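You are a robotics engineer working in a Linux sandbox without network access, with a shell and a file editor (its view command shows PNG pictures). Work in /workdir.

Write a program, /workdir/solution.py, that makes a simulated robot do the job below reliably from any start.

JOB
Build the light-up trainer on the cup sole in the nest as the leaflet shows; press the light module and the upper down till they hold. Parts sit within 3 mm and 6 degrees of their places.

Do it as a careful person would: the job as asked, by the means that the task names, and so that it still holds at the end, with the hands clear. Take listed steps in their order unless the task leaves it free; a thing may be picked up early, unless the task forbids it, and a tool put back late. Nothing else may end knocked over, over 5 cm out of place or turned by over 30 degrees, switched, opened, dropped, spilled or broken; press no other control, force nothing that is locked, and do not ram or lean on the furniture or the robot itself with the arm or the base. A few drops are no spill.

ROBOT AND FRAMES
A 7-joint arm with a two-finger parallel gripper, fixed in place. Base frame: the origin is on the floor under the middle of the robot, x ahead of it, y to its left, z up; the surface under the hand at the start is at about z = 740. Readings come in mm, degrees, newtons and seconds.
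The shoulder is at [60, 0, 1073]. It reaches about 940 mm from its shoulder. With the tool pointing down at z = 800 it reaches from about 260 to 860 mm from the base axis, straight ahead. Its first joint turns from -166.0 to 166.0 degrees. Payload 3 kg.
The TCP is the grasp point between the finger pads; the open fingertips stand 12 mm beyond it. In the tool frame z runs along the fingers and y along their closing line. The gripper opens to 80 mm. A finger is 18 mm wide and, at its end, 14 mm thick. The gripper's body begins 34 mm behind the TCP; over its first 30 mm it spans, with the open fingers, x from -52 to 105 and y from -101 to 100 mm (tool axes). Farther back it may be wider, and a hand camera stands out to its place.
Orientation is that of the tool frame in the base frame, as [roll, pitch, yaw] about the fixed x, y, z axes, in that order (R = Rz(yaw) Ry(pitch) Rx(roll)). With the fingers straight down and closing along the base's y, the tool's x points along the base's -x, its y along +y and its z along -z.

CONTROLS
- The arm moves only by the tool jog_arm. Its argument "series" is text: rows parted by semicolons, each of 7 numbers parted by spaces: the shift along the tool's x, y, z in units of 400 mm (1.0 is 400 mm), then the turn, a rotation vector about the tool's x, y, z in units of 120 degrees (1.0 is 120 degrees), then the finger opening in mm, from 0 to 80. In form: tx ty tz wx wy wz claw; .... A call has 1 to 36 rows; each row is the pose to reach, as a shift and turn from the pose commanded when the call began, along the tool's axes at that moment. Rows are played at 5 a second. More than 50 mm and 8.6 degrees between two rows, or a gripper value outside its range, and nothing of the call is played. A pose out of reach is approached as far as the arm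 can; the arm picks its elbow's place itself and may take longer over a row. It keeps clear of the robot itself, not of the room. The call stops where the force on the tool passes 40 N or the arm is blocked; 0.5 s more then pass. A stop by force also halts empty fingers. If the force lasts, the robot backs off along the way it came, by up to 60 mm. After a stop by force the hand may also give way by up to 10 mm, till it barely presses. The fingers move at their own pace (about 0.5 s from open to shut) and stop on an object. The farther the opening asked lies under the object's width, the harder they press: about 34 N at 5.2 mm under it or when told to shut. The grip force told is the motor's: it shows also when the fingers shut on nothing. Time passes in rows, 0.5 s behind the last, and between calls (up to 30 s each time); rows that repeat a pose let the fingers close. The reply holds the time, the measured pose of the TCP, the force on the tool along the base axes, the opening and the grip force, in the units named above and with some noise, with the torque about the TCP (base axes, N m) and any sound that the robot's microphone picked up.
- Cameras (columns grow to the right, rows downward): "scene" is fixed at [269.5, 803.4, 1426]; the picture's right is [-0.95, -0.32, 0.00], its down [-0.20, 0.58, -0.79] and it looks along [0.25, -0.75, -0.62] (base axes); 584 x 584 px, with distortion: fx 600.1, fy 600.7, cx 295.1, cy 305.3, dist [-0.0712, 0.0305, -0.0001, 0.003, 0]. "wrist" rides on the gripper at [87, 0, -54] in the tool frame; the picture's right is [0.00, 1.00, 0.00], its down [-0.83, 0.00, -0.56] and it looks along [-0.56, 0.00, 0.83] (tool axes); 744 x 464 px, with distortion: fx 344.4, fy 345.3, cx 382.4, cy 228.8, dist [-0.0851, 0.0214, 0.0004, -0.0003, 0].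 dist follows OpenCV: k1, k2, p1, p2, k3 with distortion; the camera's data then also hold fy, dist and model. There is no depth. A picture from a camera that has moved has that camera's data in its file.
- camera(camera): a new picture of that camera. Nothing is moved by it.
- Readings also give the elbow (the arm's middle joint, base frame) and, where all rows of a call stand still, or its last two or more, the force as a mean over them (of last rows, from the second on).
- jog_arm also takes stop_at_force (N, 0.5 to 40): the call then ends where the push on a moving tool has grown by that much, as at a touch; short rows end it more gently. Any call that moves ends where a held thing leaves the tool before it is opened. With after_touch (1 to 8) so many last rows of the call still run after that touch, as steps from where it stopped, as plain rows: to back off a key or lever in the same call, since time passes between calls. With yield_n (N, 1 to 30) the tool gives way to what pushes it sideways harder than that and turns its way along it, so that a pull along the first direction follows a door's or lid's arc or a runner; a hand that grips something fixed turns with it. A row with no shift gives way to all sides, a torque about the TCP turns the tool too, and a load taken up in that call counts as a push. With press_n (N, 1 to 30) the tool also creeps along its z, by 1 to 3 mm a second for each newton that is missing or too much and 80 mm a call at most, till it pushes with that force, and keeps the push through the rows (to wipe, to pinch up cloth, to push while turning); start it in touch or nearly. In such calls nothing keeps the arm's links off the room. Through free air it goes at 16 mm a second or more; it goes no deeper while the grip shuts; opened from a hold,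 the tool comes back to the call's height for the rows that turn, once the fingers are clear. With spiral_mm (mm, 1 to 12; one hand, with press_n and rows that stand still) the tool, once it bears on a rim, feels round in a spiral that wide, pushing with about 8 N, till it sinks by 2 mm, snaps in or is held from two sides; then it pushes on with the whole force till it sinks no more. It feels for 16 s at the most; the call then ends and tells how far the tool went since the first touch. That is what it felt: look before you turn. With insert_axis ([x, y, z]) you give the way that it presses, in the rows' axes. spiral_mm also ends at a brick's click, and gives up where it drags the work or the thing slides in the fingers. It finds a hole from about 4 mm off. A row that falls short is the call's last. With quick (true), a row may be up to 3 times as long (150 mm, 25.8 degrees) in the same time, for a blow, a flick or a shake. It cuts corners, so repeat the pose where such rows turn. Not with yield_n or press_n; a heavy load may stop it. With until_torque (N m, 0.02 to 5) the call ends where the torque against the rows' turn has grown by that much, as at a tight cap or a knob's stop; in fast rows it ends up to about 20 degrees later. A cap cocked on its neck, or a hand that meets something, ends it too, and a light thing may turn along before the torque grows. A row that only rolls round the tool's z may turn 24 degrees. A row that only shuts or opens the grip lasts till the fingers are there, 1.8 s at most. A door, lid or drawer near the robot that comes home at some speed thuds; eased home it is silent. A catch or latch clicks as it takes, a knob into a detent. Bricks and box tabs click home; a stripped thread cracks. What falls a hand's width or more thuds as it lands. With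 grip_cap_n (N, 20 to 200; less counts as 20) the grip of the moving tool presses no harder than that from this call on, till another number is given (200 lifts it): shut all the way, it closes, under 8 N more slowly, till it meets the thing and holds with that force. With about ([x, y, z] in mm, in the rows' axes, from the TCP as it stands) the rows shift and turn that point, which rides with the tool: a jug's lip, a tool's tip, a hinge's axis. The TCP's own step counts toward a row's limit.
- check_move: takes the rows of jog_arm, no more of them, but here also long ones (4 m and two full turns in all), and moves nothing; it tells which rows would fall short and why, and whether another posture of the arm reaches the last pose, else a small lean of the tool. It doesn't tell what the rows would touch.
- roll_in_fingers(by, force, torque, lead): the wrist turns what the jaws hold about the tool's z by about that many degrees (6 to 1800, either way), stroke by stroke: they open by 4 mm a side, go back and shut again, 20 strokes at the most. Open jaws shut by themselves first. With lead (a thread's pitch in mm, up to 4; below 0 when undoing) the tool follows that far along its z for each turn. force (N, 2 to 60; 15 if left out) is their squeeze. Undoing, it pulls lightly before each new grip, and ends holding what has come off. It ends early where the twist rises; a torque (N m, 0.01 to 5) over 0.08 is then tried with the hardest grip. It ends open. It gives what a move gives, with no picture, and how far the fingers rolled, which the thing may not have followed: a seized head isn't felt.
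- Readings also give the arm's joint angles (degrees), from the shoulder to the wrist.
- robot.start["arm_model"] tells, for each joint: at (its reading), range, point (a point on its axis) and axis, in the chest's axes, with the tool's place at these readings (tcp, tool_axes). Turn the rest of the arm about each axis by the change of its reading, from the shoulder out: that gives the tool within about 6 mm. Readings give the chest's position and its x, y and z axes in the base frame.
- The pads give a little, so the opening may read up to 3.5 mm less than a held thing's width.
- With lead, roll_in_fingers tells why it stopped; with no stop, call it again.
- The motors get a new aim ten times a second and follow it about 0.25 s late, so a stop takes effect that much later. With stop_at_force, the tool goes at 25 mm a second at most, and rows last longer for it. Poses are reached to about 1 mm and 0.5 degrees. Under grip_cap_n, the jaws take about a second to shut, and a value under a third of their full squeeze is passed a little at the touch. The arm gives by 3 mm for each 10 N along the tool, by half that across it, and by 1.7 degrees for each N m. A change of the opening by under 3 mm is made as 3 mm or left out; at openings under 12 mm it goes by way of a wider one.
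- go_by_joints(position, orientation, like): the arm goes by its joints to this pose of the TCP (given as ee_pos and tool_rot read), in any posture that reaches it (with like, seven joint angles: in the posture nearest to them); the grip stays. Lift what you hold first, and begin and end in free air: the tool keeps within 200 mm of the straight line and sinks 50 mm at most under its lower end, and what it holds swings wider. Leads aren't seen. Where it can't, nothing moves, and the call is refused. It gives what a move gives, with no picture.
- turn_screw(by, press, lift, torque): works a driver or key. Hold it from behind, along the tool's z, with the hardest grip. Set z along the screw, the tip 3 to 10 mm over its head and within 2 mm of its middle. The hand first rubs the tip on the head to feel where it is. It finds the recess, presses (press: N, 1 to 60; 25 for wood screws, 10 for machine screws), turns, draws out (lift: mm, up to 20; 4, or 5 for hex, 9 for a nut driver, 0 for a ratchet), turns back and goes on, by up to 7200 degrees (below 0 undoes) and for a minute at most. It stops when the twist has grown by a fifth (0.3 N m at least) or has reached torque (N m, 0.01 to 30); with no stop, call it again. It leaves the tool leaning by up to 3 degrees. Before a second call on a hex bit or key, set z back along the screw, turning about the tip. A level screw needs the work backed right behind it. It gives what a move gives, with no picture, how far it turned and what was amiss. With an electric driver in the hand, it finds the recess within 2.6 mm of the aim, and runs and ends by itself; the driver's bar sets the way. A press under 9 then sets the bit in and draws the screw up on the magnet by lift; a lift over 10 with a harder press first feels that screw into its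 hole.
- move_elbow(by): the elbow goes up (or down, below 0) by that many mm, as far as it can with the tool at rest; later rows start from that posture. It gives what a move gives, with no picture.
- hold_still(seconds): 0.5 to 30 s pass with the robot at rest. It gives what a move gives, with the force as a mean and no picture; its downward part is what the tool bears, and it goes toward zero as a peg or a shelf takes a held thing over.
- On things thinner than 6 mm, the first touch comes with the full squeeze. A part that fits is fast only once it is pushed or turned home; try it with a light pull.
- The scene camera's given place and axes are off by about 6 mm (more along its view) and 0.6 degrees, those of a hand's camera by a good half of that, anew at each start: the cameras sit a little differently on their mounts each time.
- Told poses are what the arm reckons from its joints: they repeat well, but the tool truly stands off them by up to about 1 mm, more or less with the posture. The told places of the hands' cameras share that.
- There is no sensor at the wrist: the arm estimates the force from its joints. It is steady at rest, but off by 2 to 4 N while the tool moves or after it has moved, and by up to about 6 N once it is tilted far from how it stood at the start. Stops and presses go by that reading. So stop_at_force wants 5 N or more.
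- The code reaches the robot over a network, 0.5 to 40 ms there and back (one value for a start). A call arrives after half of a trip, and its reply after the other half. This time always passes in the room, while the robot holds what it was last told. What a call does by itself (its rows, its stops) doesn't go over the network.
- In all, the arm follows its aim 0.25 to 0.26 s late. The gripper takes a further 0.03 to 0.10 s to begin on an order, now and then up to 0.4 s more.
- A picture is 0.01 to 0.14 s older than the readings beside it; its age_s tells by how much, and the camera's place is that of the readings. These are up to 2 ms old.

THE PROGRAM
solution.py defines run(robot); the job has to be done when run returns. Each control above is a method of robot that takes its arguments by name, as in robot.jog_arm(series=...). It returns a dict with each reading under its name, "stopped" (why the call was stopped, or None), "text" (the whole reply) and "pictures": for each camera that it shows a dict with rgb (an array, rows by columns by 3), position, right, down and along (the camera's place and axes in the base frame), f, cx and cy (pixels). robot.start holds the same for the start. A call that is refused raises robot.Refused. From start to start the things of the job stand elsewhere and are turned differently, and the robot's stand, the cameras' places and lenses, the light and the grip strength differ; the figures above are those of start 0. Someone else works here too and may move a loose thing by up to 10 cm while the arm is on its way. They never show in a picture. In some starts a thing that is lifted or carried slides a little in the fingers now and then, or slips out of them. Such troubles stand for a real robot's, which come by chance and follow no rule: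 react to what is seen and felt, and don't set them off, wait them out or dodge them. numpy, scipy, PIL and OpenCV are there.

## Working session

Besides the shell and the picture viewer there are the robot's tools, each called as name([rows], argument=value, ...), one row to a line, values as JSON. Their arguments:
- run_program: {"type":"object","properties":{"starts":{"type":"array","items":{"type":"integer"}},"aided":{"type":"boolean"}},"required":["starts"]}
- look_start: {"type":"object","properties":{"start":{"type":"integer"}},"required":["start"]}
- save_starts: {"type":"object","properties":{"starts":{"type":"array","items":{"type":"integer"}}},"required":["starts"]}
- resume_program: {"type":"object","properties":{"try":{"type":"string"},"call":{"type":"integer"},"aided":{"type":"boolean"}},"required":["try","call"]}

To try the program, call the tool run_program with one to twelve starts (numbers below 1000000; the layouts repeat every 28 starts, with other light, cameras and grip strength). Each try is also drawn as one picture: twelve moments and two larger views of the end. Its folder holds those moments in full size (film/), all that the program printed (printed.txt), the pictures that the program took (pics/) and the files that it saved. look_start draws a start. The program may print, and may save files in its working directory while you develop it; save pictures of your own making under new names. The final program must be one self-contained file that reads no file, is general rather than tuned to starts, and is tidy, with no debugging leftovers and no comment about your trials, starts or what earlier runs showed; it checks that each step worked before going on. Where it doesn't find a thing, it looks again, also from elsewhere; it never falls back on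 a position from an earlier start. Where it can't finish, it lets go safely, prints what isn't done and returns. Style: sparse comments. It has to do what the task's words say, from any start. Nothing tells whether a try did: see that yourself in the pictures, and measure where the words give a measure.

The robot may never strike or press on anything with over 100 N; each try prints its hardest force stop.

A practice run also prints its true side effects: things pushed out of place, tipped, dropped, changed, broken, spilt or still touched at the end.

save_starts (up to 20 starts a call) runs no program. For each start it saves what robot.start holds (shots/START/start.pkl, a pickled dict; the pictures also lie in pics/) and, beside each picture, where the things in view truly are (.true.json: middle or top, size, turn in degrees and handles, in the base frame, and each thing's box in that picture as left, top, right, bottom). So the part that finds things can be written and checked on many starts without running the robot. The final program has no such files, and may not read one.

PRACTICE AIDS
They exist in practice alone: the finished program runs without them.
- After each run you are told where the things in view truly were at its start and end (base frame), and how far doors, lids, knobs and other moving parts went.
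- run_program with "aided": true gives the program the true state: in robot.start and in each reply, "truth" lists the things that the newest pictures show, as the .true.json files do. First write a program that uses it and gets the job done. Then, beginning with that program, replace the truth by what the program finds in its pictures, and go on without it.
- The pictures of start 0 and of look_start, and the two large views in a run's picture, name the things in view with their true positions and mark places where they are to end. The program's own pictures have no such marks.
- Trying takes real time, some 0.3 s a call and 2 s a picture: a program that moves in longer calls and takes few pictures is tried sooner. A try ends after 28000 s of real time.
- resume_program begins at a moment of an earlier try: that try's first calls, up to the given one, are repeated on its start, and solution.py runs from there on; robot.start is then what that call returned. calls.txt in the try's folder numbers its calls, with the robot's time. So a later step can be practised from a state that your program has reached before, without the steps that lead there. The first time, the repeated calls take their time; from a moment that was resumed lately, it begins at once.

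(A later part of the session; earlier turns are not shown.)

View /workdir/dev/a.png

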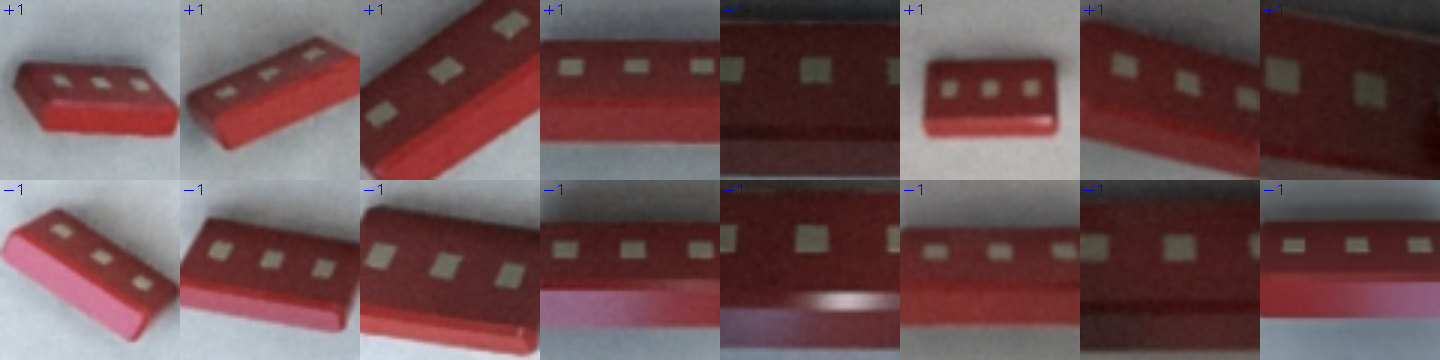

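run_program(starts=[1,2,3,5,6,8,14,16,19,21,23,24], aided=true)

```text
start 1: the program ran to its end; ended at 862 s after 564 calls; force stops 0; side effects: none; picture: runs/031_start1/film.png
truly, at the start (base frame, mm): heel pod middle [584.0, 587.0, 747.0], turned -174.0 degrees; heel pod middle [597.0, 372.0, 747.0], turned 144.0 degrees; heel pod middle [431.0, 391.0, 747.0], turned -7.0 degrees; forefoot pod middle [477.0, 623.0, 747.0], turned -59.0 degrees; forefoot pod middle [640.0, 293.0, 747.0], turned 76.0 degrees; light bar middle [409.0, 345.0, 747.0], turned 162.0 degrees; light bar middle [597.0, 158.0, 747.0], turned -170.0 degrees; arch support middle [652.0, 508.0, 747.0], turned -173.0 degrees; toe pad middle [746.0, 433.0, 748.0], turned 11.0 degrees; midsole middle [235.0, 435.0, 744.0], turned 156.0 degrees; light module middle [516.0, 289.0, 747.0], turned -69.0 degrees; lasted upper middle [299.0, 783.0, 774.0], turned 159.0 degrees; cup sole middle [470.0, 465.0, 766.0], turned -45.0 degrees
truly, at the end (base frame, mm): lasted upper middle [470.0, 465.0, 836.0], turned -45.0 degrees; cup sole middle [470.0, 465.0, 766.0], turned -45.0 degrees; leaflet middle [692.0, 692.0, 873.0], turned -45.0 degrees
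solution.py:1244: UserWarning: Gimbal lock detected. Setting third angle to zero since it is not possible to uniquely determine all angles.
  log('examine', kind.name, [(p.pose, round(p.score, 2)) for p in found])  #D
The trainer is built.

start 2: the program ran to its end; ended at 811 s after 554 calls; force stops 0; side effects: none; picture: runs/031_start2/film.png
truly, at the start (base frame, mm): heel pod middle [438.0, 263.0, 747.0], turned 116.0 degrees; heel pod middle [771.0, 217.0, 747.0], turned -154.0 degrees; heel pod middle [718.0, 314.0, 747.0], turned 145.0 degrees; forefoot pod middle [700.0, 360.0, 747.0], turned 128.0 degrees; forefoot pod middle [663.0, 150.0, 747.0], turned -36.0 degrees; light bar middle [506.0, 165.0, 747.0], turned -37.0 degrees; light bar middle [604.0, 148.0, 747.0], turned 104.0 degrees; arch support middle [812.0, 348.0, 747.0], turned 97.0 degrees; toe pad middle [820.0, 84.0, 748.0], turned -103.0 degrees; midsole middle [396.0, 741.0, 744.0], turned -120.0 degrees; light module middle [649.0, 277.0, 747.0], turned -166.0 degrees; lasted upper middle [620.0, 528.0, 774.0], turned 116.0 degrees; cup sole middle [540.0, 394.0, 766.0], turned -45.0 degrees
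truly, at the end (base frame, mm): lasted upper middle [540.0, 395.0, 836.0], turned -45.0 degrees; cup sole middle [540.0, 394.0, 766.0], turned -45.0 degrees; leaflet middle [763.0, 621.0, 873.0], turned -45.0 degrees
The trainer is built.

start 3: the program ran to its end; ended at 698 s after 479 calls; force stops 0; side effects: none; picture: runs/031_start3/film.png
truly, at the start (base frame, mm): heel pod middle [826.0, -256.0, 747.0], turned -33.0 degrees; heel pod middle [452.0, 39.0, 747.0], turned -115.0 degrees; heel pod middle [765.0, -264.0, 747.0], turned 73.0 degrees; forefoot pod middle [475.0, 134.0, 747.0], turned 78.0 degrees; forefoot pod middle [746.0, 48.0, 747.0], turned 25.0 degrees; light bar middle [417.0, -355.0, 747.0], turned -146.0 degrees; light bar middle [739.0, -210.0, 747.0], turned 105.0 degrees; arch support middle [526.0, -229.0, 747.0], turned 73.0 degrees; toe pad middle [677.0, -219.0, 748.0], turned -67.0 degrees; midsole middle [533.0, 383.0, 744.0], turned 18.0 degrees; light module middle [693.0, -157.0, 747.0], turned 69.0 degrees; lasted upper middle [828.0, 422.0, 774.0], turned 149.0 degrees; cup sole middle [611.0, 47.0, 766.0], turned -90.0 degrees
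truly, at the end (base frame, mm): lasted upper middle [611.0, 48.0, 836.0], turned -90.0 degrees; cup sole middle [611.0, 47.0, 766.0], turned -90.0 degrees; leaflet middle [921.0, 59.0, 873.0], turned -89.0 degrees
The trainer is built.

start 5: the program ran to its end; ended at 13 s after 10 calls; force stops 0; side effects: none; picture: runs/031_start5/film.png
truly, at the start (base frame, mm): heel pod middle [323.0, -265.0, 747.0], turned 163.0 degrees; heel pod middle [573.0, -458.0, 747.0], turned 50.0 degrees; heel pod middle [418.0, -301.0, 747.0], turned 129.0 degrees; forefoot pod middle [365.0, -344.0, 747.0], turned -127.0 degrees; forefoot pod middle [326.0, -486.0, 747.0], turned 40.0 degrees; light bar middle [490.0, -526.0, 747.0], turned -145.0 degrees; light bar middle [312.0, -321.0, 747.0], turned 175.0 degrees; arch support middle [366.0, -766.0, 747.0], turned 131.0 degrees; toe pad middle [358.0, -587.0, 748.0], turned 73.0 degrees; midsole middle [693.0, -106.0, 744.0], turned 63.0 degrees; light module middle [431.0, -613.0, 747.0], turned 4.0 degrees; lasted upper middle [875.0, -332.0, 774.0], turned 142.0 degrees; cup sole middle [465.0, -399.0, 766.0], turned -135.0 degrees
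truly, at the end (base frame, mm): heel pod middle [323.0, -265.0, 747.0], turned 163.0 degrees; heel pod middle [573.0, -458.0, 747.0], turned 50.0 degrees; heel pod middle [418.0, -301.0, 747.0], turned 129.0 degrees; forefoot pod middle [365.0, -344.0, 747.0], turned -127.0 degrees; forefoot pod middle [326.0, -486.0, 747.0], turned 40.0 degrees; light bar middle [490.0, -526.0, 747.0], turned -145.0 degrees; light bar middle [312.0, -321.0, 747.0], turned 175.0 degrees; arch support middle [366.0, -766.0, 747.0], turned 131.0 degrees; toe pad middle [358.0, -587.0, 748.0], turned 73.0 degrees; midsole middle [693.0, -106.0, 744.0], turned 63.0 degrees; light module middle [431.0, -613.0, 747.0], turned 4.0 degrees; lasted upper middle [875.0, -332.0, 774.0], turned 142.0 degrees; cup sole middle [465.0, -399.0, 766.0], turned -135.0 degrees
Trouble: 80.1 is not a number from 0 to 80
Trouble: 80.1 is not a number from 0 to 80
Trouble: 80.1 is not a number from 0 to 80
Trouble: 80.1 is not a number from 0 to 80
Trouble: 80.1 is not a number from 0 to 80
Trouble: 80.1 is not a number from 0 to 80
Trouble: 80.1 is not a number from 0 to 80
Trouble: 80.1 is not a number from 0 to 80
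Trouble: 80.1 is not a number from 0 to 80
Not done: finding the nest, measuring the sole, looking over the bench, fitting the heel p

start 6: the program ran to its end; ended at 1466 s after 983 calls; force stops 0; side effects: none; picture: runs/031_start6/film.png
truly, at the start (base frame, mm): heel pod middle [463.0, 185.0, 747.0], turned -92.0 degrees; heel pod middle [675.0, 314.0, 747.0], turned -18.0 degrees; heel pod middle [467.0, 426.0, 747.0], turned -52.0 degrees; forefoot pod middle [532.0, 382.0, 747.0], turned -61.0 degrees; forefoot pod middle [507.0, 587.0, 747.0], turned 70.0 degrees; light bar middle [477.0, 268.0, 747.0], turned 62.0 degrees; light bar middle [232.0, 577.0, 747.0], turned 141.0 degrees; arch support middle [543.0, 453.0, 747.0], turned 68.0 degrees; toe pad middle [463.0, 644.0, 748.0], turned 170.0 degrees; midsole middle [133.0, 612.0, 744.0], turned 55.0 degrees; light module middle [575.0, 301.0, 747.0], turned 13.0 degrees; lasted upper middle [332.0, 783.0, 771.0], turned 141.0 degrees; cup sole middle [364.0, 571.0, 766.0], turned -45.0 degrees
truly, at the end (base frame, mm): light bar middle [325.0, 573.0, 762.0], turned -45.0 degrees; light bar middle [361.0, 608.0, 762.0], turned 135.0 degrees; midsole middle [364.0, 572.0, 774.0], turned -45.0 degrees; lasted upper middle [332.0, 783.0, 771.0], turned 141.0 degrees; leaflet middle [553.0, 819.0, 873.0], turned -48.0 degrees; cup sole middle [363.0, 571.0, 766.0], turned -45.0 degrees
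Trouble: the part left the fingers
Trouble: the part left the fingers
Trouble: the light bar does not sit right
Trouble: the fingers missed the light bar
Trouble: the fingers missed the light bar
Trouble: the light bar cannot be brought into a good place
Trouble: the light bar cannot be brought into a good place
solution.py:1244: UserWarning: Gimbal lock detected. Setting third angle to zero since it is not possible to uniquely determine all angles.
  log('examine', kind.name, [(p.pose, round(p.score, 2)) for p in found])  #D
Trouble: the lasted upper cannot be taken where it lies
Trouble: the lasted upper cannot be taken where it lies
Trouble: the lasted upper cannot be taken where it lies
Trouble: the lasted upper cannot be taken where it lies
Trouble: the lasted upper cannot be taken where it lies
Trouble: the lasted upper cannot be taken where it lies
Trouble: the lasted upper cannot be taken where it lies
Trouble: the lasted upper cannot be taken where it lies
Trouble: the lasted upper cannot be taken where it lies
Not done: fitting the upper

start 8: the program ran to its end; ended at 863 s after 578 calls; force stops 0; side effects: none; picture: runs/031_start8/film.png
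truly, at the start (base frame, mm): heel pod middle [704.0, -218.0, 747.0], turned -78.0 degrees; heel pod middle [736.0, -116.0, 747.0], turned -48.0 degrees; heel pod middle [830.0, -250.0, 747.0], turned -150.0 degrees; forefoot pod middle [467.0, 4.0, 747.0], turned -2.0 degrees; forefoot pod middle [548.0, -21.0, 747.0], turned 159.0 degrees; light bar middle [500.0, -189.0, 747.0], turned 157.0 degrees; light bar middle [811.0, 187.0, 747.0], turned 172.0 degrees; arch support middle [616.0, 43.0, 747.0], turned 81.0 degrees; toe pad middle [857.0, 162.0, 748.0], turned 169.0 degrees; midsole middle [497.0, 298.0, 744.0], turned -25.0 degrees; light module middle [669.0, -82.0, 747.0], turned 53.0 degrees; lasted upper middle [815.0, 393.0, 774.0], turned 72.0 degrees; cup sole middle [711.0, 97.0, 766.0], turned -90.0 degrees
truly, at the end (base frame, mm): lasted upper middle [711.0, 97.0, 836.0], turned -90.0 degrees; cup sole middle [711.0, 97.0, 766.0], turned -90.0 degrees; leaflet middle [1020.0, 132.0, 873.0], turned -92.0 degrees
Trouble: the part left the fingers
Trouble: the part left the fingers
The trainer is built.

start 14: the program ran to its end; ended at 138 s after 86 calls; force stops 0; side effects: none; picture: runs/031_start14/film.png
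truly, at the start (base frame, mm): heel pod middle [691.0, 559.0, 747.0], turned -30.0 degrees; heel pod middle [575.0, 235.0, 747.0], turned -90.0 degrees; heel pod middle [475.0, 628.0, 747.0], turned 138.0 degrees; forefoot pod middle [140.0, 652.0, 747.0], turned -81.0 degrees; forefoot pod middle [615.0, 409.0, 747.0], turned -18.0 degrees; light bar middle [464.0, 676.0, 747.0], turned -31.0 degrees; light bar middle [625.0, 357.0, 747.0], turned -77.0 degrees; arch support middle [449.0, 355.0, 747.0], turned 37.0 degrees; toe pad middle [586.0, 560.0, 748.0], turned 97.0 degrees; midsole middle [-5.0, 684.0, 744.0], turned 12.0 degrees; light module middle [299.0, 381.0, 747.0], turned 115.0 degrees; lasted upper middle [165.0, 875.0, 774.0], turned 144.0 degrees; cup sole middle [328.0, 606.0, 766.0], turned -45.0 degrees
truly, at the end (base frame, mm): heel pod middle [691.0, 559.0, 747.0], turned -30.0 degrees; heel pod middle [575.0, 235.0, 747.0], turned -90.0 degrees; heel pod middle [264.0, 668.0, 762.0], turned 179.0 degrees; forefoot pod middle [140.0, 652.0, 747.0], turned -81.0 degrees; forefoot pod middle [615.0, 409.0, 747.0], turned -18.0 degrees; light bar middle [464.0, 676.0, 747.0], turned -31.0 degrees; light bar middle [625.0, 357.0, 747.0], turned -77.0 degrees; arch support middle [449.0, 355.0, 747.0], turned 37.0 degrees; toe pad middle [586.0, 560.0, 748.0], turned 97.0 degrees; midsole middle [-5.0, 684.0, 744.0], turned 12.0 degrees; light module middle [299.0, 381.0, 747.0], turned 115.0 degrees; lasted upper middle [165.0, 875.0, 774.0], turned 144.0 degrees; mould lid middle [854.0, 310.0, 757.0], turned -47.0 degrees; side ring middle [782.0, 202.0, 750.0], turned -43.0 degrees; leaflet middle [493.0, 840.0, 873.0], turned -49.0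 degrees; cup sole middle [328.0, 606.0, 766.0], turned -45.0 degrees
Trouble: the heel pod cannot be taken where it lies
Trouble: the heel pod cannot be taken where it lies
Trouble: the heel pod cannot be taken where it lies
Trouble: the heel pod cannot be taken where it lies
Trouble: the heel pod cannot be taken where it lies
Trouble: the heel pod cannot be taken where it lies
Trouble: the heel pod cannot be taken where it lies
Trouble: the heel pod cannot be taken where it lies
Trouble: the heel pod cannot be taken where it lies
Not done: fitting the heel pod, fitting the heel pod, fitting the light bar, fitting the l

start 16: the program ran to its end; ended at 204 s after 149 calls; force stops 0; side effects: none; picture: runs/031_start16/film.png
truly, at the start (base frame, mm): heel pod middle [612.0, 440.0, 747.0], turned 96.0 degrees; heel pod middle [625.0, 238.0, 747.0], turned 139.0 degrees; heel pod middle [595.0, 362.0, 747.0], turned 112.0 degrees; forefoot pod middle [623.0, 542.0, 747.0], turned -116.0 degrees; forefoot pod middle [546.0, 145.0, 747.0], turned -65.0 degrees; light bar middle [464.0, 625.0, 747.0], turned -42.0 degrees; light bar middle [416.0, 392.0, 747.0], turned -2.0 degrees; arch support middle [644.0, 305.0, 747.0], turned -55.0 degrees; toe pad middle [746.0, 96.0, 748.0], turned -40.0 degrees; midsole middle [203.0, 524.0, 744.0], turned -31.0 degrees; light module middle [705.0, 384.0, 747.0], turned -22.0 degrees; lasted upper middle [347.0, 837.0, 774.0], turned -167.0 degrees; cup sole middle [470.0, 465.0, 766.0], turned -45.0 degrees
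truly, at the end (base frame, mm): heel pod middle [612.0, 440.0, 747.0], turned 96.0 degrees; heel pod middle [625.0, 238.0, 747.0], turned 139.0 degrees; heel pod middle [595.0, 362.0, 747.0], turned 112.0 degrees; forefoot pod middle [623.0, 542.0, 747.0], turned -116.0 degrees; forefoot pod middle [546.0, 145.0, 747.0], turned -65.0 degrees; light bar middle [464.0, 625.0, 747.0], turned -42.0 degrees; light bar middle [416.0, 392.0, 747.0], turned -2.0 degrees; arch support middle [644.0, 305.0, 747.0], turned -55.0 degrees; toe pad middle [746.0, 96.0, 748.0], turned -40.0 degrees; midsole middle [203.0, 524.0, 744.0], turned -31.0 degrees; light module middle [705.0, 384.0, 747.0], turned -22.0 degrees; lasted upper middle [347.0, 837.0, 774.0], turned -167.0 degrees; cup sole middle [470.0, 465.0, 766.0], turned -45.0 degrees; leaflet middle [706.0, 663.0, 873.0], turned -44.0 degrees
Trouble: the fingers missed the heel pod
Trouble: the fingers missed the heel pod
Trouble: the fingers missed the heel pod
Trouble: the fingers missed the heel pod
Trouble: the fingers missed the heel pod
Trouble: the fingers missed the heel pod
Trouble: the fingers missed the heel pod
Trouble: the fingers missed the heel pod
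Trouble: the fingers missed the heel pod
Not done: fitting the heel pod, fitting the heel pod, fitting the heel pod, fitting the li

start 19: the program ran to its end; ended at 366 s after 245 calls; force stops 0; side effects: none; picture: runs/031_start19/film.png
truly, at the start (base frame, mm): heel pod middle [505.0, -28.0, 747.0], turned -51.0 degrees; heel pod middle [681.0, -244.0, 747.0], turned 143.0 degrees; heel pod middle [344.0, -97.0, 747.0], turned 57.0 degrees; forefoot pod middle [629.0, -71.0, 747.0], turned -92.0 degrees; forefoot pod middle [709.0, -1.0, 747.0], turned -35.0 degrees; light bar middle [583.0, -200.0, 747.0], turned -150.0 degrees; light bar middle [543.0, -115.0, 747.0], turned -150.0 degrees; arch support middle [708.0, 100.0, 747.0], turned 10.0 degrees; toe pad middle [758.0, -205.0, 748.0], turned 33.0 degrees; midsole middle [444.0, 324.0, 744.0], turned -20.0 degrees; light module middle [817.0, -168.0, 747.0], turned 10.0 degrees; lasted upper middle [787.0, 445.0, 774.0], turned 84.0 degrees; cup sole middle [611.0, 97.0, 766.0], turned -90.0 degrees
truly, at the end (base frame, mm): forefoot pod middle [629.0, -71.0, 747.0], turned -92.0 degrees; forefoot pod middle [709.0, -1.0, 747.0], turned -35.0 degrees; light bar middle [585.0, 125.0, 762.0], turned -91.0 degrees; arch support middle [708.0, 100.0, 747.0], turned 10.0 degrees; toe pad middle [758.0, -205.0, 748.0], turned 33.0 degrees; light module middle [817.0, -168.0, 747.0], turned 10.0 degrees; lasted upper middle [787.0, 445.0, 774.0], turned 84.0 degrees; leaflet middle [919.0, 96.0, 873.0], turned -93.0 degrees; cup sole middle [610.0, 97.0, 766.0], turned -90.0 degrees; mould lid middle [773.0, -485.0, 757.0], turned -92.0 degrees; side ring middle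 [646.0, -510.0, 750.0], turned -88.0 degrees
Trouble: the light module cannot be taken where it lies
Trouble: the light module cannot be taken where it lies
Trouble: the light module cannot be taken where it lies
Trouble: the light module cannot be taken where it lies
Trouble: the light module cannot be taken where it lies
Trouble: the light module cannot be taken where it lies
Trouble: the light module cannot be taken where it lies
Trouble: the light module cannot be taken where it lies
Trouble: the light module cannot be taken where it lies
Not done: fitting the light module, fitting the arch support, fitting the forefoot pod, fi

start 21: the program ran to its end; ended at 736 s after 473 calls; force stops 0; side effects: none; picture: runs/031_start21/film.png
truly, at the start (base frame, mm): heel pod middle [414.0, 308.0, 747.0], turned 34.0 degrees; heel pod middle [616.0, 382.0, 747.0], turned 66.0 degrees; heel pod middle [526.0, 527.0, 747.0], turned 13.0 degrees; forefoot pod middle [651.0, 503.0, 747.0], turned 9.0 degrees; forefoot pod middle [447.0, 611.0, 747.0], turned -87.0 degrees; light bar middle [504.0, 578.0, 747.0], turned 146.0 degrees; light bar middle [634.0, 274.0, 747.0], turned -169.0 degrees; arch support middle [690.0, 423.0, 747.0], turned 77.0 degrees; toe pad middle [576.0, 449.0, 748.0], turned 15.0 degrees; midsole middle [161.0, 662.0, 744.0], turned -42.0 degrees; light module middle [582.0, 297.0, 747.0], turned 179.0 degrees; lasted upper middle [281.0, 825.0, 774.0], turned 149.0 degrees; cup sole middle [399.0, 535.0, 766.0], turned -45.0 degrees
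truly, at the end (base frame, mm): heel pod middle [335.0, 598.0, 762.0], turned 59.0 degrees; heel pod middle [342.0, 570.0, 762.0], turned 101.0 degrees; heel pod middle [364.0, 591.0, 762.0], turned 34.0 degrees; forefoot pod middle [418.0, 493.0, 762.0], turned 28.0 degrees; forefoot pod middle [444.0, 519.0, 762.0], turned -77.0 degrees; light bar middle [397.0, 572.0, 762.0], turned 136.0 degrees; light bar middle [361.0, 537.0, 762.0], turned -45.0 degrees; arch support middle [405.0, 529.0, 762.0], turned -45.0 degrees; toe pad middle [458.0, 481.0, 762.0], turned -45.0 degrees; midsole middle [161.0, 662.0, 744.0], turned -42.0 degrees; light module middle [378.0, 555.0, 763.0], turned 134.0 degrees; lasted upper middle [281.0, 825.0, 774.0], turned 149.0 degrees; cup sole middle [399.0, 535.0, 766.0], turned -45.0 degrees; leaflet middle [621.0, 763.0, 873.0], turned -45.0 degrees
Trouble: the heel pod does not sit right
Trouble: the heel pod cannot be taken where it lies
solution.py:1244: UserWarning: Gimbal lock detected. Setting third angle to zero since it is not possible to uniquely determine all angles.
  log('examine', kind.name, [(p.pose, round(p.score, 2)) for p in found])  #D
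Trouble: the toe pad does not sit right
Trouble: the toe pad does not sit right
Trouble: the toe pad cannot be taken where it lies
Trouble: the toe pad cannot be taken where it lies
Trouble: the toe pad cannot be taken where it lies
Trouble: the toe pad cannot be taken where it lies
Trouble: the toe pad cannot be taken where it lies
Trouble: the toe pad cannot be taken where it lies
Trouble: the toe pad cannot be taken where it lies
Not done: fitting the toe pad, fitting the midsole, fitting the upper

start 23: the program ran to its end; ended at 721 s after 487 calls; force stops 1, the hardest at 40 N; side effects: none; picture: runs/031_start23/film.png
truly, at the start (base frame, mm): heel pod middle [543.0, 577.0, 747.0], turned -15.0 degrees; heel pod middle [647.0, 330.0, 747.0], turned 73.0 degrees; heel pod middle [399.0, 384.0, 747.0], turned -145.0 degrees; forefoot pod middle [411.0, 268.0, 747.0], turned -129.0 degrees; forefoot pod middle [262.0, 408.0, 747.0], turned -21.0 degrees; light bar middle [615.0, 410.0, 747.0], turned 168.0 degrees; light bar middle [688.0, 428.0, 747.0], turned -122.0 degrees; arch support middle [598.0, 550.0, 747.0], turned 23.0 degrees; toe pad middle [450.0, 353.0, 748.0], turned -17.0 degrees; midsole middle [120.0, 514.0, 744.0], turned 67.0 degrees; light module middle [730.0, 350.0, 747.0], turned 166.0 degrees; lasted upper middle [349.0, 738.0, 773.0], turned 133.0 degrees
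truly, at the end (base frame, mm): heel pod middle [399.0, 557.0, 762.0], turned -20.0 degrees; heel pod middle [377.0, 535.0, 762.0], turned 97.0 degrees; heel pod middle [370.0, 564.0, 762.0], turned -123.0 degrees; forefoot pod middle [454.0, 458.0, 762.0], turned -120.0 degrees; forefoot pod middle [478.0, 484.0, 762.0], turned -39.0 degrees; light bar middle [432.0, 538.0, 762.0], turned 135.0 degrees; light bar middle [397.0, 502.0, 762.0], turned 136.0 degrees; arch support middle [440.0, 495.0, 762.0], turned -45.0 degrees; toe pad middle [493.0, 447.0, 762.0], turned -45.0 degrees; midsole middle [120.0, 514.0, 744.0], turned 67.0 degrees; light module middle [413.0, 521.0, 763.0], turned 134.0 degrees; lasted upper middle [349.0, 738.0, 773.0], turned 133.0 degrees; cup sole middle [434.0, 501.0, 766.0], turned -45.0 degrees; leaflet middle [657.0, 727.0, 873.0], turned -45.0 degrees
Trouble: the part left the fingers
Trouble: the part left the fingers
Trouble: the toe pad does not sit right
Trouble: the toe pad cannot be taken where it lies
Trouble: the toe pad cannot be taken where it lies
Trouble: the toe pad cannot be taken where it lies
Trouble: the toe pad cannot be taken where it lies
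Trouble: the toe pad cannot be taken where it lies
Trouble: the toe pad cannot be taken where it lies
Trouble: the toe pad cannot be taken where it lies
Not done: fitting the toe pad, fitting the midsole, fitting the upper

start 24: the program ran to its end; ended at 13 s after 10 calls; force stops 0; side effects: none; picture: runs/031_start24/film.png
truly, at the start (base frame, mm): heel pod middle [489.0, 362.0, 747.0], turned -176.0 degrees; heel pod middle [605.0, 607.0, 747.0], turned 46.0 degrees; heel pod middle [672.0, 486.0, 747.0], turned 171.0 degrees; forefoot pod middle [365.0, 343.0, 747.0], turned -76.0 degrees; forefoot pod middle [716.0, 97.0, 747.0], turned -18.0 degrees; light bar middle [658.0, 242.0, 747.0], turned 143.0 degrees; light bar middle [593.0, 258.0, 747.0], turned 41.0 degrees; arch support middle [719.0, 344.0, 747.0], turned -53.0 degrees; toe pad middle [808.0, 396.0, 748.0], turned -167.0 degrees; midsole middle [121.0, 608.0, 744.0], turned -122.0 degrees; light module middle [466.0, 281.0, 747.0], turned 154.0 degrees; lasted upper middle [446.0, 764.0, 774.0], turned 134.0 degrees; cup sole middle [505.0, 500.0, 766.0], turned -45.0 degrees
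truly, at the end (base frame, mm): heel pod middle [489.0, 362.0, 747.0], turned -176.0 degrees; heel pod middle [605.0, 607.0, 747.0], turned 46.0 degrees; heel pod middle [672.0, 486.0, 747.0], turned 171.0 degrees; forefoot pod middle [365.0, 343.0, 747.0], turned -76.0 degrees; forefoot pod middle [716.0, 97.0, 747.0], turned -18.0 degrees; light bar middle [658.0, 242.0, 747.0], turned 143.0 degrees; light bar middle [593.0, 258.0, 747.0], turned 41.0 degrees; arch support middle [719.0, 344.0, 747.0], turned -53.0 degrees; toe pad middle [808.0, 396.0, 748.0], turned -167.0 degrees; midsole middle [121.0, 608.0, 744.0], turned -122.0 degrees; light module middle [466.0, 281.0, 747.0], turned 154.0 degrees; lasted upper middle [446.0, 764.0, 774.0], turned 134.0 degrees; cup sole middle [505.0, 500.0, 766.0], turned -45.0 degrees
Trouble: 80.2 is not a number from 0 to 80
Trouble: 80.2 is not a number from 0 to 80
Trouble: 80.2 is not a number from 0 to 80
Trouble: 80.2 is not a number from 0 to 80
Trouble: 80.2 is not a number from 0 to 80
Trouble: 80.2 is not a number from 0 to 80
Trouble: 80.2 is not a number from 0 to 80
Trouble: 80.2 is not a number from 0 to 80
Trouble: 80.2 is not a number from 0 to 80
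Not done: finding the nest, measuring the sole, looking over the bench, fitting the heel p
```

```bash
cd /workdir; c() { sed "s/\[('.*//" | cut -c1-${1:-170}; }; echo == 16; sed -n 2,14p runs/031_start16/log.txt | c; echo == 21; grep -n "toe pad\|track\|lower\|felt\|strays" runs/031_start21/log.txt | tail -42 | head -22 | c; echo == 23;  grep -n "toe pad\|track\|lower\|felt\|strays\|Trouble\| at " runs/031_start23/log.txt | tail -48 | head -22 | c 200; echo; grep -n -B6 -A4 "heel pod does not sit" runs/031_start21/log.txt | cut -c1-250
```

```text
== 16
   24 p6 calibrated (-4.1 -1.3 -15.1 | -0.1 0.4 0.2) (468.4 464.1 761.1 | 0.0 0.0 -45.1) 0.1138684949179147
   53 p14 survey 
   58 p15 examine heel pod [((611.6 439.1 740.0 | 0.0 0.0 -8.9), 0.97), ((594.9 361.1 740.0 | 0.0 0.0 -4.1), 0.97)]
   62 p16 last look heel pod (-0.9 -0.2 0.0 | 0.0 0.0 0.0) [1.   1.   0.88] opening 36.0
   74 p16 missed 11.2 20.0
   76 p16 Trouble: the fingers missed the heel pod
   76 p16   at (119.7 90.7 47.7 | 180.0 -0.1 -98.8) 36.0 None 
   78 p17 examine heel pod [((611.5 438.9 740.0 | 0.0 0.0 7.6), 0.97), ((594.8 361.0 740.0 | 0.0 0.0 10.1), 0.94), ((624.1 238.0 740.0 | 0.0 0.0 37.5), 0.95)]
   80 p18 last look heel pod (-0.7 -0.0 0.0 | 0.0 0.0 0.0) [1.   1.   0.95] opening 36.0
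   90 p18 missed 11.2 20.0
   92 p18 Trouble: the fingers missed the heel pod
   92 p18   at (119.8 91.4 47.9 | -180.0 0.1 -97.0) 36.0 None 
   94 p19 examine heel pod [((611.4 439.1 740.0 | 0.0 0.0 28.6), 0.97), ((594.7 361.2 740.0 | 0.0 0.0 -10.7), 0.95), ((623.9 238.3 740.0 | 0.0 0.0 38.6), 0.96)]
== 21
80:  482 p64 track [-0.3   0.79  0.01] 99 0.15
82:  493 p64 lower [0. 0.] [-0.09 -0.35 -0.66] tip 4.09
83:  502 p64 felt [44.  20.   8.4] -1.11
88:  528 p69 track [ 0.85 -0.56  0.09] 57 0.11
90:  537 p69 lower [0. 0.] [ 0.26  0.15 -0.88] tip 3.73
91:  545 p69 felt [ 44.  -16.    8.4] -1.27
93:  552 p71 examine toe pad [((574.9 450.0 740.0 | 0.0 0.0 14.0), 0.93)]
94:  557 p72 last look toe pad (-0.5 -0.7 0.0 | 0.0 0.0 0.2) [1.   1.   0.91] opening 38.0
96:  576 p74 track [0.33 0.56 0.13] 26 0.15
97:  576 p74 hover toe pad slide [-0.   -0.    0.41] -0.6 0.58 20.0 33.9
98:  589 p74 lower [0. 0.] [-0.32  0.28  4.78] tip 9.42
99:  598 p74 lower [1.2 0. ] [ 1.59 -0.05 -0.22] tip 4.42
100:  606 p74 felt [80.   4.1  8.4] -0.98
101:  610 p75 sits toe pad (2.3 -1.8 0.0 | 0.0 0.0 0.2) 0.59 1.0 
102:  610 p75 Trouble: the toe pad does not sit right
104:  624 p78 strays [((456.8 481.3 756.2 | 3.6 1.5 -45.9), 0.88)]
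105:  624 p78 search toe pad ((81.3 3.6 -4.7 | 3.6 1.5 -0.2), array([81.47,  3.11,  2.77]), False) 
106:  632 p78 felt [80.   4.1  8.4] -0.8
107:  636 p79 sits toe pad (3.5 -1.9 0.0 | 0.0 0.0 0.4) 0.67 1.0 
108:  636 p79 Trouble: the toe pad does not sit right
110:  649 p82 strays [((455.8 481.5 756.8 | -1.6 9.0 -46.4), 0.83)]
111:  649 p82 search toe pad ((80.4 3.1 -4.1 | -1.6 9.0 -0.7), array([81.59,  3.27,  3.27]), False) 
== 23
79:  492 p58 felt [9.  0.  8.4] 0.68
84:  516 p63 track [ 0.17 -0.17  0.01] 99 0.17
86:  525 p63 lower [0. 0.] [-0.35 -0.56 -0.84] tip 3.76
87:  533 p63 felt [44.  20.   8.4] -0.24
92:  553 p68 track [-0.07  0.26  0.01] 56 0.12
94:  560 p68 lower [0. 0.] [-0.13  0.41 -0.98] tip 3.88
95:  568 p68 felt [ 44.  -16.    8.4] -0.22
97:  575 p70 examine toe pad [((449.8 353.9 740.0 | 0.0 0.0 -17.3), 0.95)]
98:  578 p71 last look toe pad (-0.4 0.0 0.0 | 0.0 0.0 0.3) [1.   0.9  0.79] opening 33.0
100:  594 p73 track [-0.53  0.15  0.09] 26 0.17
101:  594 p73 hover toe pad slide [0.  0.  0.6] 0.3 0.64 19.9 34.2
102:  596 p73 Trouble: the part left the fingers
103:  596 p73   at (80.1 4.9 29.1 | 180.0 -0.1 -90.0) 13.2 stopped in row 5: the held thing left the tool; the commanded pose is now the measured one 
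104:  609 p76 strays [((493.2 447.5 756.5 | 0.6 -2.3 -45.7), 0.94)]
105:  609 p76 search toe pad ((80.5 4.4 -4.5 | 0.6 -2.3 -0.4), array([80.16,  4.33,  3.02]), False) 
106:  619 p76 felt [80.   4.1  8.4] 0.66
107:  623 p77 sits toe pad (1.8 0.2 0.0 | 0.0 0.0 -0.5) 0.39 1.0 
108:  623 p77 Trouble: the toe pad does not sit right
109:  623 p77   at (0.0 -27.4 104.0 | 179.7 -26.0 90.3) 0.0 None 
110:  636 p80 strays [((493.1 447.2 756.9 | -4.2 -1.7 -45.2), 0.89)]
111:  636 p80 search toe pad ((80.6 4.1 -4.0 | -4.2 -1.7 0.1), array([80.39,  4.65,  3.43]), False) 
112:  636 p80 Trouble: the toe pad cannot be taken where it lies

22-  167 p27 gripped 17.2 held (-0.1 0.0 0.1 | 0.0 0.0 0.0) seen (-0.3 -0.0 -1.3 | 0.0 1.1 -0.0) 0.62 N 34.6
23-  173 p28 track [ 0.6  -0.17 -0.09] 186 0.21
24-  173 p28 hover heel pod slide [-0.03  0.    0.39] -1.4 0.39 17.2 35.6
25-  184 p28 lower [0. 0.] [0.07 0.17 3.05] tip 7.72
26-  193 p28 felt [-64.  -15.5   8.4] -0.78
27-  197 p29 sits heel pod (-2.3 1.6 0.0 | 0.0 0.0 0.0) 0.94 1.0 [('heel ', -88, 1, 1, 106, 0), ('heel ', -64, -14, 1, 141, 0), ('heel ', -65, 17, 1, 76, 0), ('cup s', 1, 3, 5, 0, 0)]
28:  197 p29 Trouble: the heel pod does not sit right
29-  197 p29   at (-0.8 27.6 104.9 | -179.9 -26.0 -90.4) 0.0 None [('heel ', -88, 1, 1, 106, 0), ('heel ', -64, -14, 1, 141, 0), ('heel ', -65, 17, 1, 76, 0), ('cup s', 1, 3, 5, 0, 0)]
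30-  212 p32 strays [((339.6 568.2 755.6 | 7.9 -1.1 172.6), 0.92)]
31-  212 p32 search heel pod ((-64.1 -16.8 -5.4 | 7.9 -1.1 -141.6), array([-64.59, -15.89,   2.03]), False) [('heel ', -88, 1, 1, 106, 0), ('heel ', -64, -14, 1, 141, 0), ('heel ', -65, 17, 1, 76, 0), ('cup s', 1, 3, 5, 0, 0)]
32-  212 p32 Trouble: the heel pod cannot be taken where it lies
```

```bash
cd /workdir/dev; wc -l src/*.py; cat src/00_base.py src/10_models.py
```

```text
  174 src/00_base.py
  124 src/10_models.py
  462 src/20_vision.py
  196 src/30_arm.py
   78 src/40_bench.py
   88 src/50_grips.py
  528 src/60_job.py
 1650 total
"""Builds the light-up trainer on the cup sole in the nest. Units: mm, degrees, newtons."""
from contextlib import suppress
from copy import copy
from functools import cache, partial
from heapq import heappop, heappush
from itertools import combinations, product

import cv2
import numpy as np
from scipy.ndimage import map_coordinates
from scipy.spatial import ConvexHull
from scipy.spatial.transform import Rotation

# ---------------------------------------------------------------- geometry

TABLE = 740.0
DOWN = np.diag([-1.0, 1.0, -1.0])
UP = np.array([0.0, 0.0, 1.0])
ON_LEVEL = np.eye(6)[[0, 1, 5]]


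def vec(*a):
    return np.array(a, float)


def unit(a):
    return a / np.linalg.norm(a, axis=-1, keepdims=True)


def turn(w):
    return Rotation.from_rotvec(w, degrees=True).as_matrix()


def rotvec(R):
    return Rotation.from_matrix(R).as_rotvec(degrees=True)


def rx(a):
    return turn([a, 0, 0])


def ry(a):
    return turn([0, a, 0])


def rz(a):
    return turn([0, 0, a])


def wrap(a, period=360.0):
    return (a + period / 2) % period - period / 2


def heading(v):
    return np.degrees(np.arctan2(v[1], v[0]))


class Pose:
    def __init__(self, p=(0, 0, 0), R=np.eye(3)):
        self.p, self.R = np.array(p, float), np.array(R, float)

    def __call__(self, points):
        return np.asarray(points, float) @ self.R.T + self.p

    def __matmul__(self, other):
        return Pose(self(other.p), self.R @ other.R)

    def __add__(self, shift):
        return Pose(self.p + shift, self.R)

    def __sub__(self, shift):
        return Pose(self.p - shift, self.R)

    def __repr__(self):
        return '(%.1f %.1f %.1f | %.1f %.1f %.1f)' % (*self.p, *Rotation.from_matrix(self.R).as_euler('xyz', True))

    @property
    def inv(self):
        return Pose(-self.p @ self.R, self.R.T)

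    @property
    def yaw(self):
        return heading(self.R[:, 0])

    @property
    def tilt(self):
        return np.degrees(np.arccos(np.clip(self.R[2, 2], -1, 1)))

    def moved(self, d):
        """Shifted by d[:3] and turned about its own origin by d[3:], both in the outer frame."""
        return Pose(self.p + d[:3], turn(d[3:]) @ self.R)

    def gap(self, other):
        return np.linalg.norm(self.p - other.p), np.linalg.norm(rotvec(self.R.T @ other.R))


def flat(x, y, z, yaw):
    return Pose((x, y, z), rz(yaw))


def lift(xy, z):
    return np.c_[xy, np.broadcast_to(z, len(xy))]


def disc(r, n=32):
    a = np.arange(n) * 2 * np.pi / n
    return r * np.c_[np.cos(a), np.sin(a)]


def rounded(length, width, r, n=4):
    a = np.linspace(0, np.pi / 2, n)
    corners = [(1, 1), (-1, 1), (-1, -1), (1, -1)]
    return np.vstack([vec(*c) * vec(length / 2 - r, width / 2 - r)
                      + r * np.c_[np.cos(a + k * np.pi / 2), np.sin(a + k * np.pi / 2)]
                      for k, c in enumerate(corners)])


def grown(outline, by):
    """A counter-clockwise outline with each side moved outward."""
    side = unit(np.roll(outline, -1, 0) - outline)
    n = np.c_[side[:, 1], -side[:, 0]]
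    m = n + np.roll(n, 1, 0)
    return outline + by * m / np.sum(m * n, 1, keepdims=True)


def along(outline, spacing):
    """Evenly spaced points of a closed outline, and its direction at each."""
    ring = np.vstack([outline, outline[:1]])
    s = np.r_[0, np.cumsum(np.linalg.norm(np.diff(ring, axis=0), axis=1))]
    n = int(s[-1] / spacing)
    at = (np.arange(n) + 0.5) * s[-1] / n
    k = np.searchsorted(s, at) - 1
    side = unit(ring[k + 1] - ring[k])
    return ring[k] + side * (at - s[k])[:, None], side


def box(x0, x1, y0, y1, z0, z1):
    return vec(*[(x, y, z) for x in (x0, x1) for y in (y0, y1) for z in (z0, z1)])


def slab(outline, z0, z1):
    return np.vstack([lift(outline, z0), lift(outline, z1)])


class Solid:
    """A convex body."""

    def __init__(self, points, planes=None):
        if planes is None:
            shell = ConvexHull(points)
            points, planes = points[shell.vertices], np.unique(shell.equations.round(3), axis=0)
        self.points, self.planes = points, planes
        self.low, self.high = points.min(0), points.max(0)

    def at(self, pose):
        n = self.planes[:, :3] @ pose.R.T
        return Solid(pose(self.points), np.c_[n, self.planes[:, 3] - n @ pose.p])

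    def beyond(self, points):
        return (points @ self.planes[:, :3].T + self.planes[:, 3]).min(0).max()


def clearance(these, those, enough=30.0):
    """A lower bound of the least distance between two lists of solids, up to `enough`."""
    if not these or not those:
        return enough
    low, high = np.array([b.low for b in those]), np.array([b.high for b in those])
    for a in these:
        apart = np.maximum(low - a.high, a.low - high).max(1)
        for k in np.flatnonzero(apart < enough):
            enough = min(enough, max(apart[k], a.beyond(those[k].points), those[k].beyond(a.points)))
    return enough


# ---------------------------------------------------------------- the kit
# The sole's frame: x to the toe, z up, origin on the floor inside the cup.
# Each part's frame has its origin under its middle and lies like the sole's once it is fitted.

FLOOR = 21.6
RIM = 22.0
HEIGHT = 15.0
POCKET_DEPTH = 6.6
MIDSOLE_THICKNESS = 8.0
UPPER_HEIGHT = 115.0
WALL = vec((-108, 0), (-106, -9), (-100, -17), (-90, -23.5), (-80, -27), (-60, -31), (-40, -34), (-20, -36.5),
           (0, -39), (30, -41), (50, -39.6), (70, -34), (90, -24), (100, -17), (108, -6), (110, 5), (107, 17),
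           (100, 27.6), (90, 34), (70, 41), (50, 42.4), (30, 42), (0, 39.5), (-20, 37), (-40, 34), (-60, 31.5),
           (-80, 27), (-90, 23.5), (-100, 17), (-106, 9))

# Colours: a range of hue and the least saturation.
RED, ORANGE, YELLOW, GREEN = (-38, 12, 0.28), (13, 34, 0.45), (41, 58, 0.56), (90, 140, 0.25)
MINT, BLUE, PURPLE, PINK, TAN = (148, 182, 0.4), (195, 228, 0.36), (245, 280, 0.33), (300, 345, 0.25), (30, 50, 0.33)
DARK, PALE = 'dark', 'pale'


class Patch:
    """A convex piece of one colour. With `faces`, it shows from that side only."""

    def __init__(self, colour, points, faces=None):
        self.colour, self.points, self.faces = colour, points, faces
        self.middle = (points.min(0) + points.max(0)) / 2
        self.samples = np.vstack([points.mean(0) + (points - points.mean(0)) * k for k in (0.3, 0.6, 0.85)])

    def shows(self, pose, eye):
        return self.faces is None or unit(pose.inv(eye.p) - self.middle) @ self.faces > 0.3


class Kind:
    """A kind of part. `rests` are the ways it can lie on a level, `period` the turn that maps it onto itself."""

    def __init__(self, name, points, patches, rests, period=360):
        self.name, self.points, self.patches, self.rests, self.period = name, points, patches, rests, period
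        self.solid = Solid(points)
        self.middle = (points.min(0) + points.max(0)) / 2
        self.small = np.ptp(points[:, 0]) < 100
        self.main = np.vstack([patch.points for patch in patches if patch.faces is None])
        self.marks = [patch for patch in patches if patch.faces is not None]
        self.radius = np.linalg.norm(self.main - self.main.mean(0), axis=1).max()


def small_kind(name, colour, outline, period, tipped, marks=()):
    inner = grown(outline, -0.8)
    points = np.vstack([lift(inner, 0.0), slab(outline, 0.8, HEIGHT - 0.8), lift(inner, HEIGHT)])
    rests = [Pose(-UP * (points @ R.T)[:, 2].min(), R) for R in [np.eye(3), *tipped]]
    kind = Kind(name, points, [Patch(colour, points), *marks], rests, period)
    kind.outline = outline
    return kind


def midsole_kind():
    fore = vec((9.5, -20.1), (25.2, -39.1), (45.1, -38.4), (60.2, -35.6), (75.2, -30.6), (91.4, -22.7), (100.2, -15.7),
               (105, -9.3), (107.6, -1.8), (108, 9.4), (105.5, 17.9), (100.8, 24.9), (96.7, 28.7), (88.3, 33.7),
               (79.5, 36.9), (66, 39.9), (53.7, 41.2), (40.3, 41.3), (25.8, 40.2), (9.5, 20.5))
    heel = vec((-32.8, 20.5), (-42.8, 31.6), (-65.8, 28.7), (-81.9, 25), (-93.3, 20.1), (-100.8, 14.5), (-105.4, 6.9),
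               (-106.3, -1), (-104.7, -8.1), (-99.4, -15.4), (-91, -20.8), (-76.6, -25.9), (-61.7, -28.8),
               (-43.1, -30.8), (-32.8, -20.1))
    waist = vec((-32.8, -20.1), (9.5, -20.1), (9.5, 20.5), (-32.8, 20.5))
    patches = [Patch(BLUE, slab(piece, 0.5, MIDSOLE_THICKNESS)) for piece in (waist, fore, heel)]
    return Kind('midsole', np.vstack([p.points for p in patches]), patches, [Pose()])


def upper_kind():
    cone = np.vstack([lift(rounded(61, 33, 13) + (-63.5, 0), 97.0), lift(rounded(58, 31.6, 13) + CONE, UPPER_HEIGHT)])
    toe = vec((56, -32, 33), (74, -31, 28), (90, -21, 30), (102, -10, 31), (106, 6, 31), (101, 20, 31), (89, 32, 28),
              (81, 35, 28), (58, 36, 33), (59, -14, 45), (58, 19, 44), (85, 5, 41))
    side = vec((-65, 30, 3), (-11, 37, 1), (30, 42, 1), (55, 42, 3), (55, 42, 25), (0, 38, 32), (-65, 32, 40))
    patches = [Patch(MINT, cone), Patch(PINK, side, vec(0, 1, 0)), Patch(PINK, side * (1, -0.96, 1), vec(0, -1, 0)),
               Patch(DARK, toe, UP), Patch(TAN, slab(grown(WALL, -2), 0, 3), -UP)]
    body = np.vstack([slab(WALL[::2], 0, 28), slab(rounded(80, 48, 20, 3) + (-62, 0), 60, 100), toe])
    lying = [Pose(40.5 * UP, ry(-5.4) @ rx(roll)) for roll in (96, -96)]
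    kind = Kind('lasted upper', np.vstack([body, cone]), patches, [Pose(), *lying])
    kind.body = Solid(body)
    return kind


CONE = vec(-64, 0)
HEEL_POD = small_kind('heel pod', ORANGE, disc(10), 0, [rx(90)])
FORE_POD = small_kind('forefoot pod', GREEN, disc(10), 0, [rx(90)])
BAR = small_kind('light bar', RED, rounded(30, 8, 1.5), 180, [rx(90), ry(90)])
MODULE = small_kind('light module', DARK, rounded(28, 22, 2.5), 180, [rx(90), ry(90)],
                    [Patch(PALE, lift(disc(7.5), HEIGHT), UP)])
ARCH = small_kind('arch support', PURPLE, rounded(18, 48, 4.5), 180, [ry(90)])
TOE_PAD = small_kind('toe pad', YELLOW, vec((-11, -20.5), (-9.5, -21.7), (3, -20), (11, -9), (11, 9), (3, 20),
                                            (-9.5, 21.7), (-11, 20.5)), 360, [ry(-90), ry(90)])
MIDSOLE, UPPER = midsole_kind(), upper_kind()
KINDS = [UPPER, MIDSOLE, HEEL_POD, BAR, MODULE, ARCH, FORE_POD, TOE_PAD]


class Pocket:
    """A place for a small part. The hand stands turned by `yaw` and shifted by `off` to keep clear of the wall."""

    def __init__(self, kind, x, y, yaw=90, off=(0, 0)):
        self.kind, self.seat, self.yaw, self.off = kind, Pose((x, y, -POCKET_DEPTH)), yaw, vec(*off)
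        self.outline = grown(kind.outline, 0.5 if kind.period else 0.42) + (x, y)


POCKETS = [Pocket(HEEL_POD, -89.1, 0, 0, (8, 0)), Pocket(HEEL_POD, -64, 15.5, 105), Pocket(HEEL_POD, -64, -15.5, 75),
           Pocket(BAR, -27, 25, off=(0, -3)), Pocket(BAR, -27, -25, off=(0, 3)), Pocket(MODULE, -29, 0),
           Pocket(ARCH, 9, 0), Pocket(FORE_POD, 44, 20), Pocket(FORE_POD, 44, -16), Pocket(TOE_PAD, 80, 4.1)]
MIDSOLE_SEAT = Pose((0, 0, HEIGHT - POCKET_DEPTH))
UPPER_SEAT = MIDSOLE_SEAT + MIDSOLE_THICKNESS * UP

NEST = [Solid(slab(rounded(296, 138, 8, 2) + (-3, 0), -FLOOR, -12)),
        Solid(slab(rounded(252, 122, 8, 2) + (-2.7, 0), -FLOOR, 0))]
CUP = Solid(slab(grown(WALL, 6.5), -10, RIM))
OUTWARD = unit(WALL - np.roll(WALL, 1, 0))[:, ::-1] * (1, -1)
WALLS = [Solid(slab(np.vstack([WALL[[k - 1, k]], grown(WALL, 6.5)[[k - 1, k]]]), 0, RIM)) for k in range(len(WALL))]

CAMERA = Pose((86.6, 0, -54), ry(-34.2) @ rz(90))


def finger_hulls(width):
    """What the two fingers hide from the hand camera, in the tool frame."""
    pad = box(-9, 9, -1, 14, -6, 12)
    shank = np.vstack([box(-9, 9, 8, 15, -6, -6), box(-11, 11, 6, 27, -45, -26)])
    return [(piece + (0, width / 2, 0)) * (1, side, 1) for piece in (pad, shank) for side in (1, -1)]
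```

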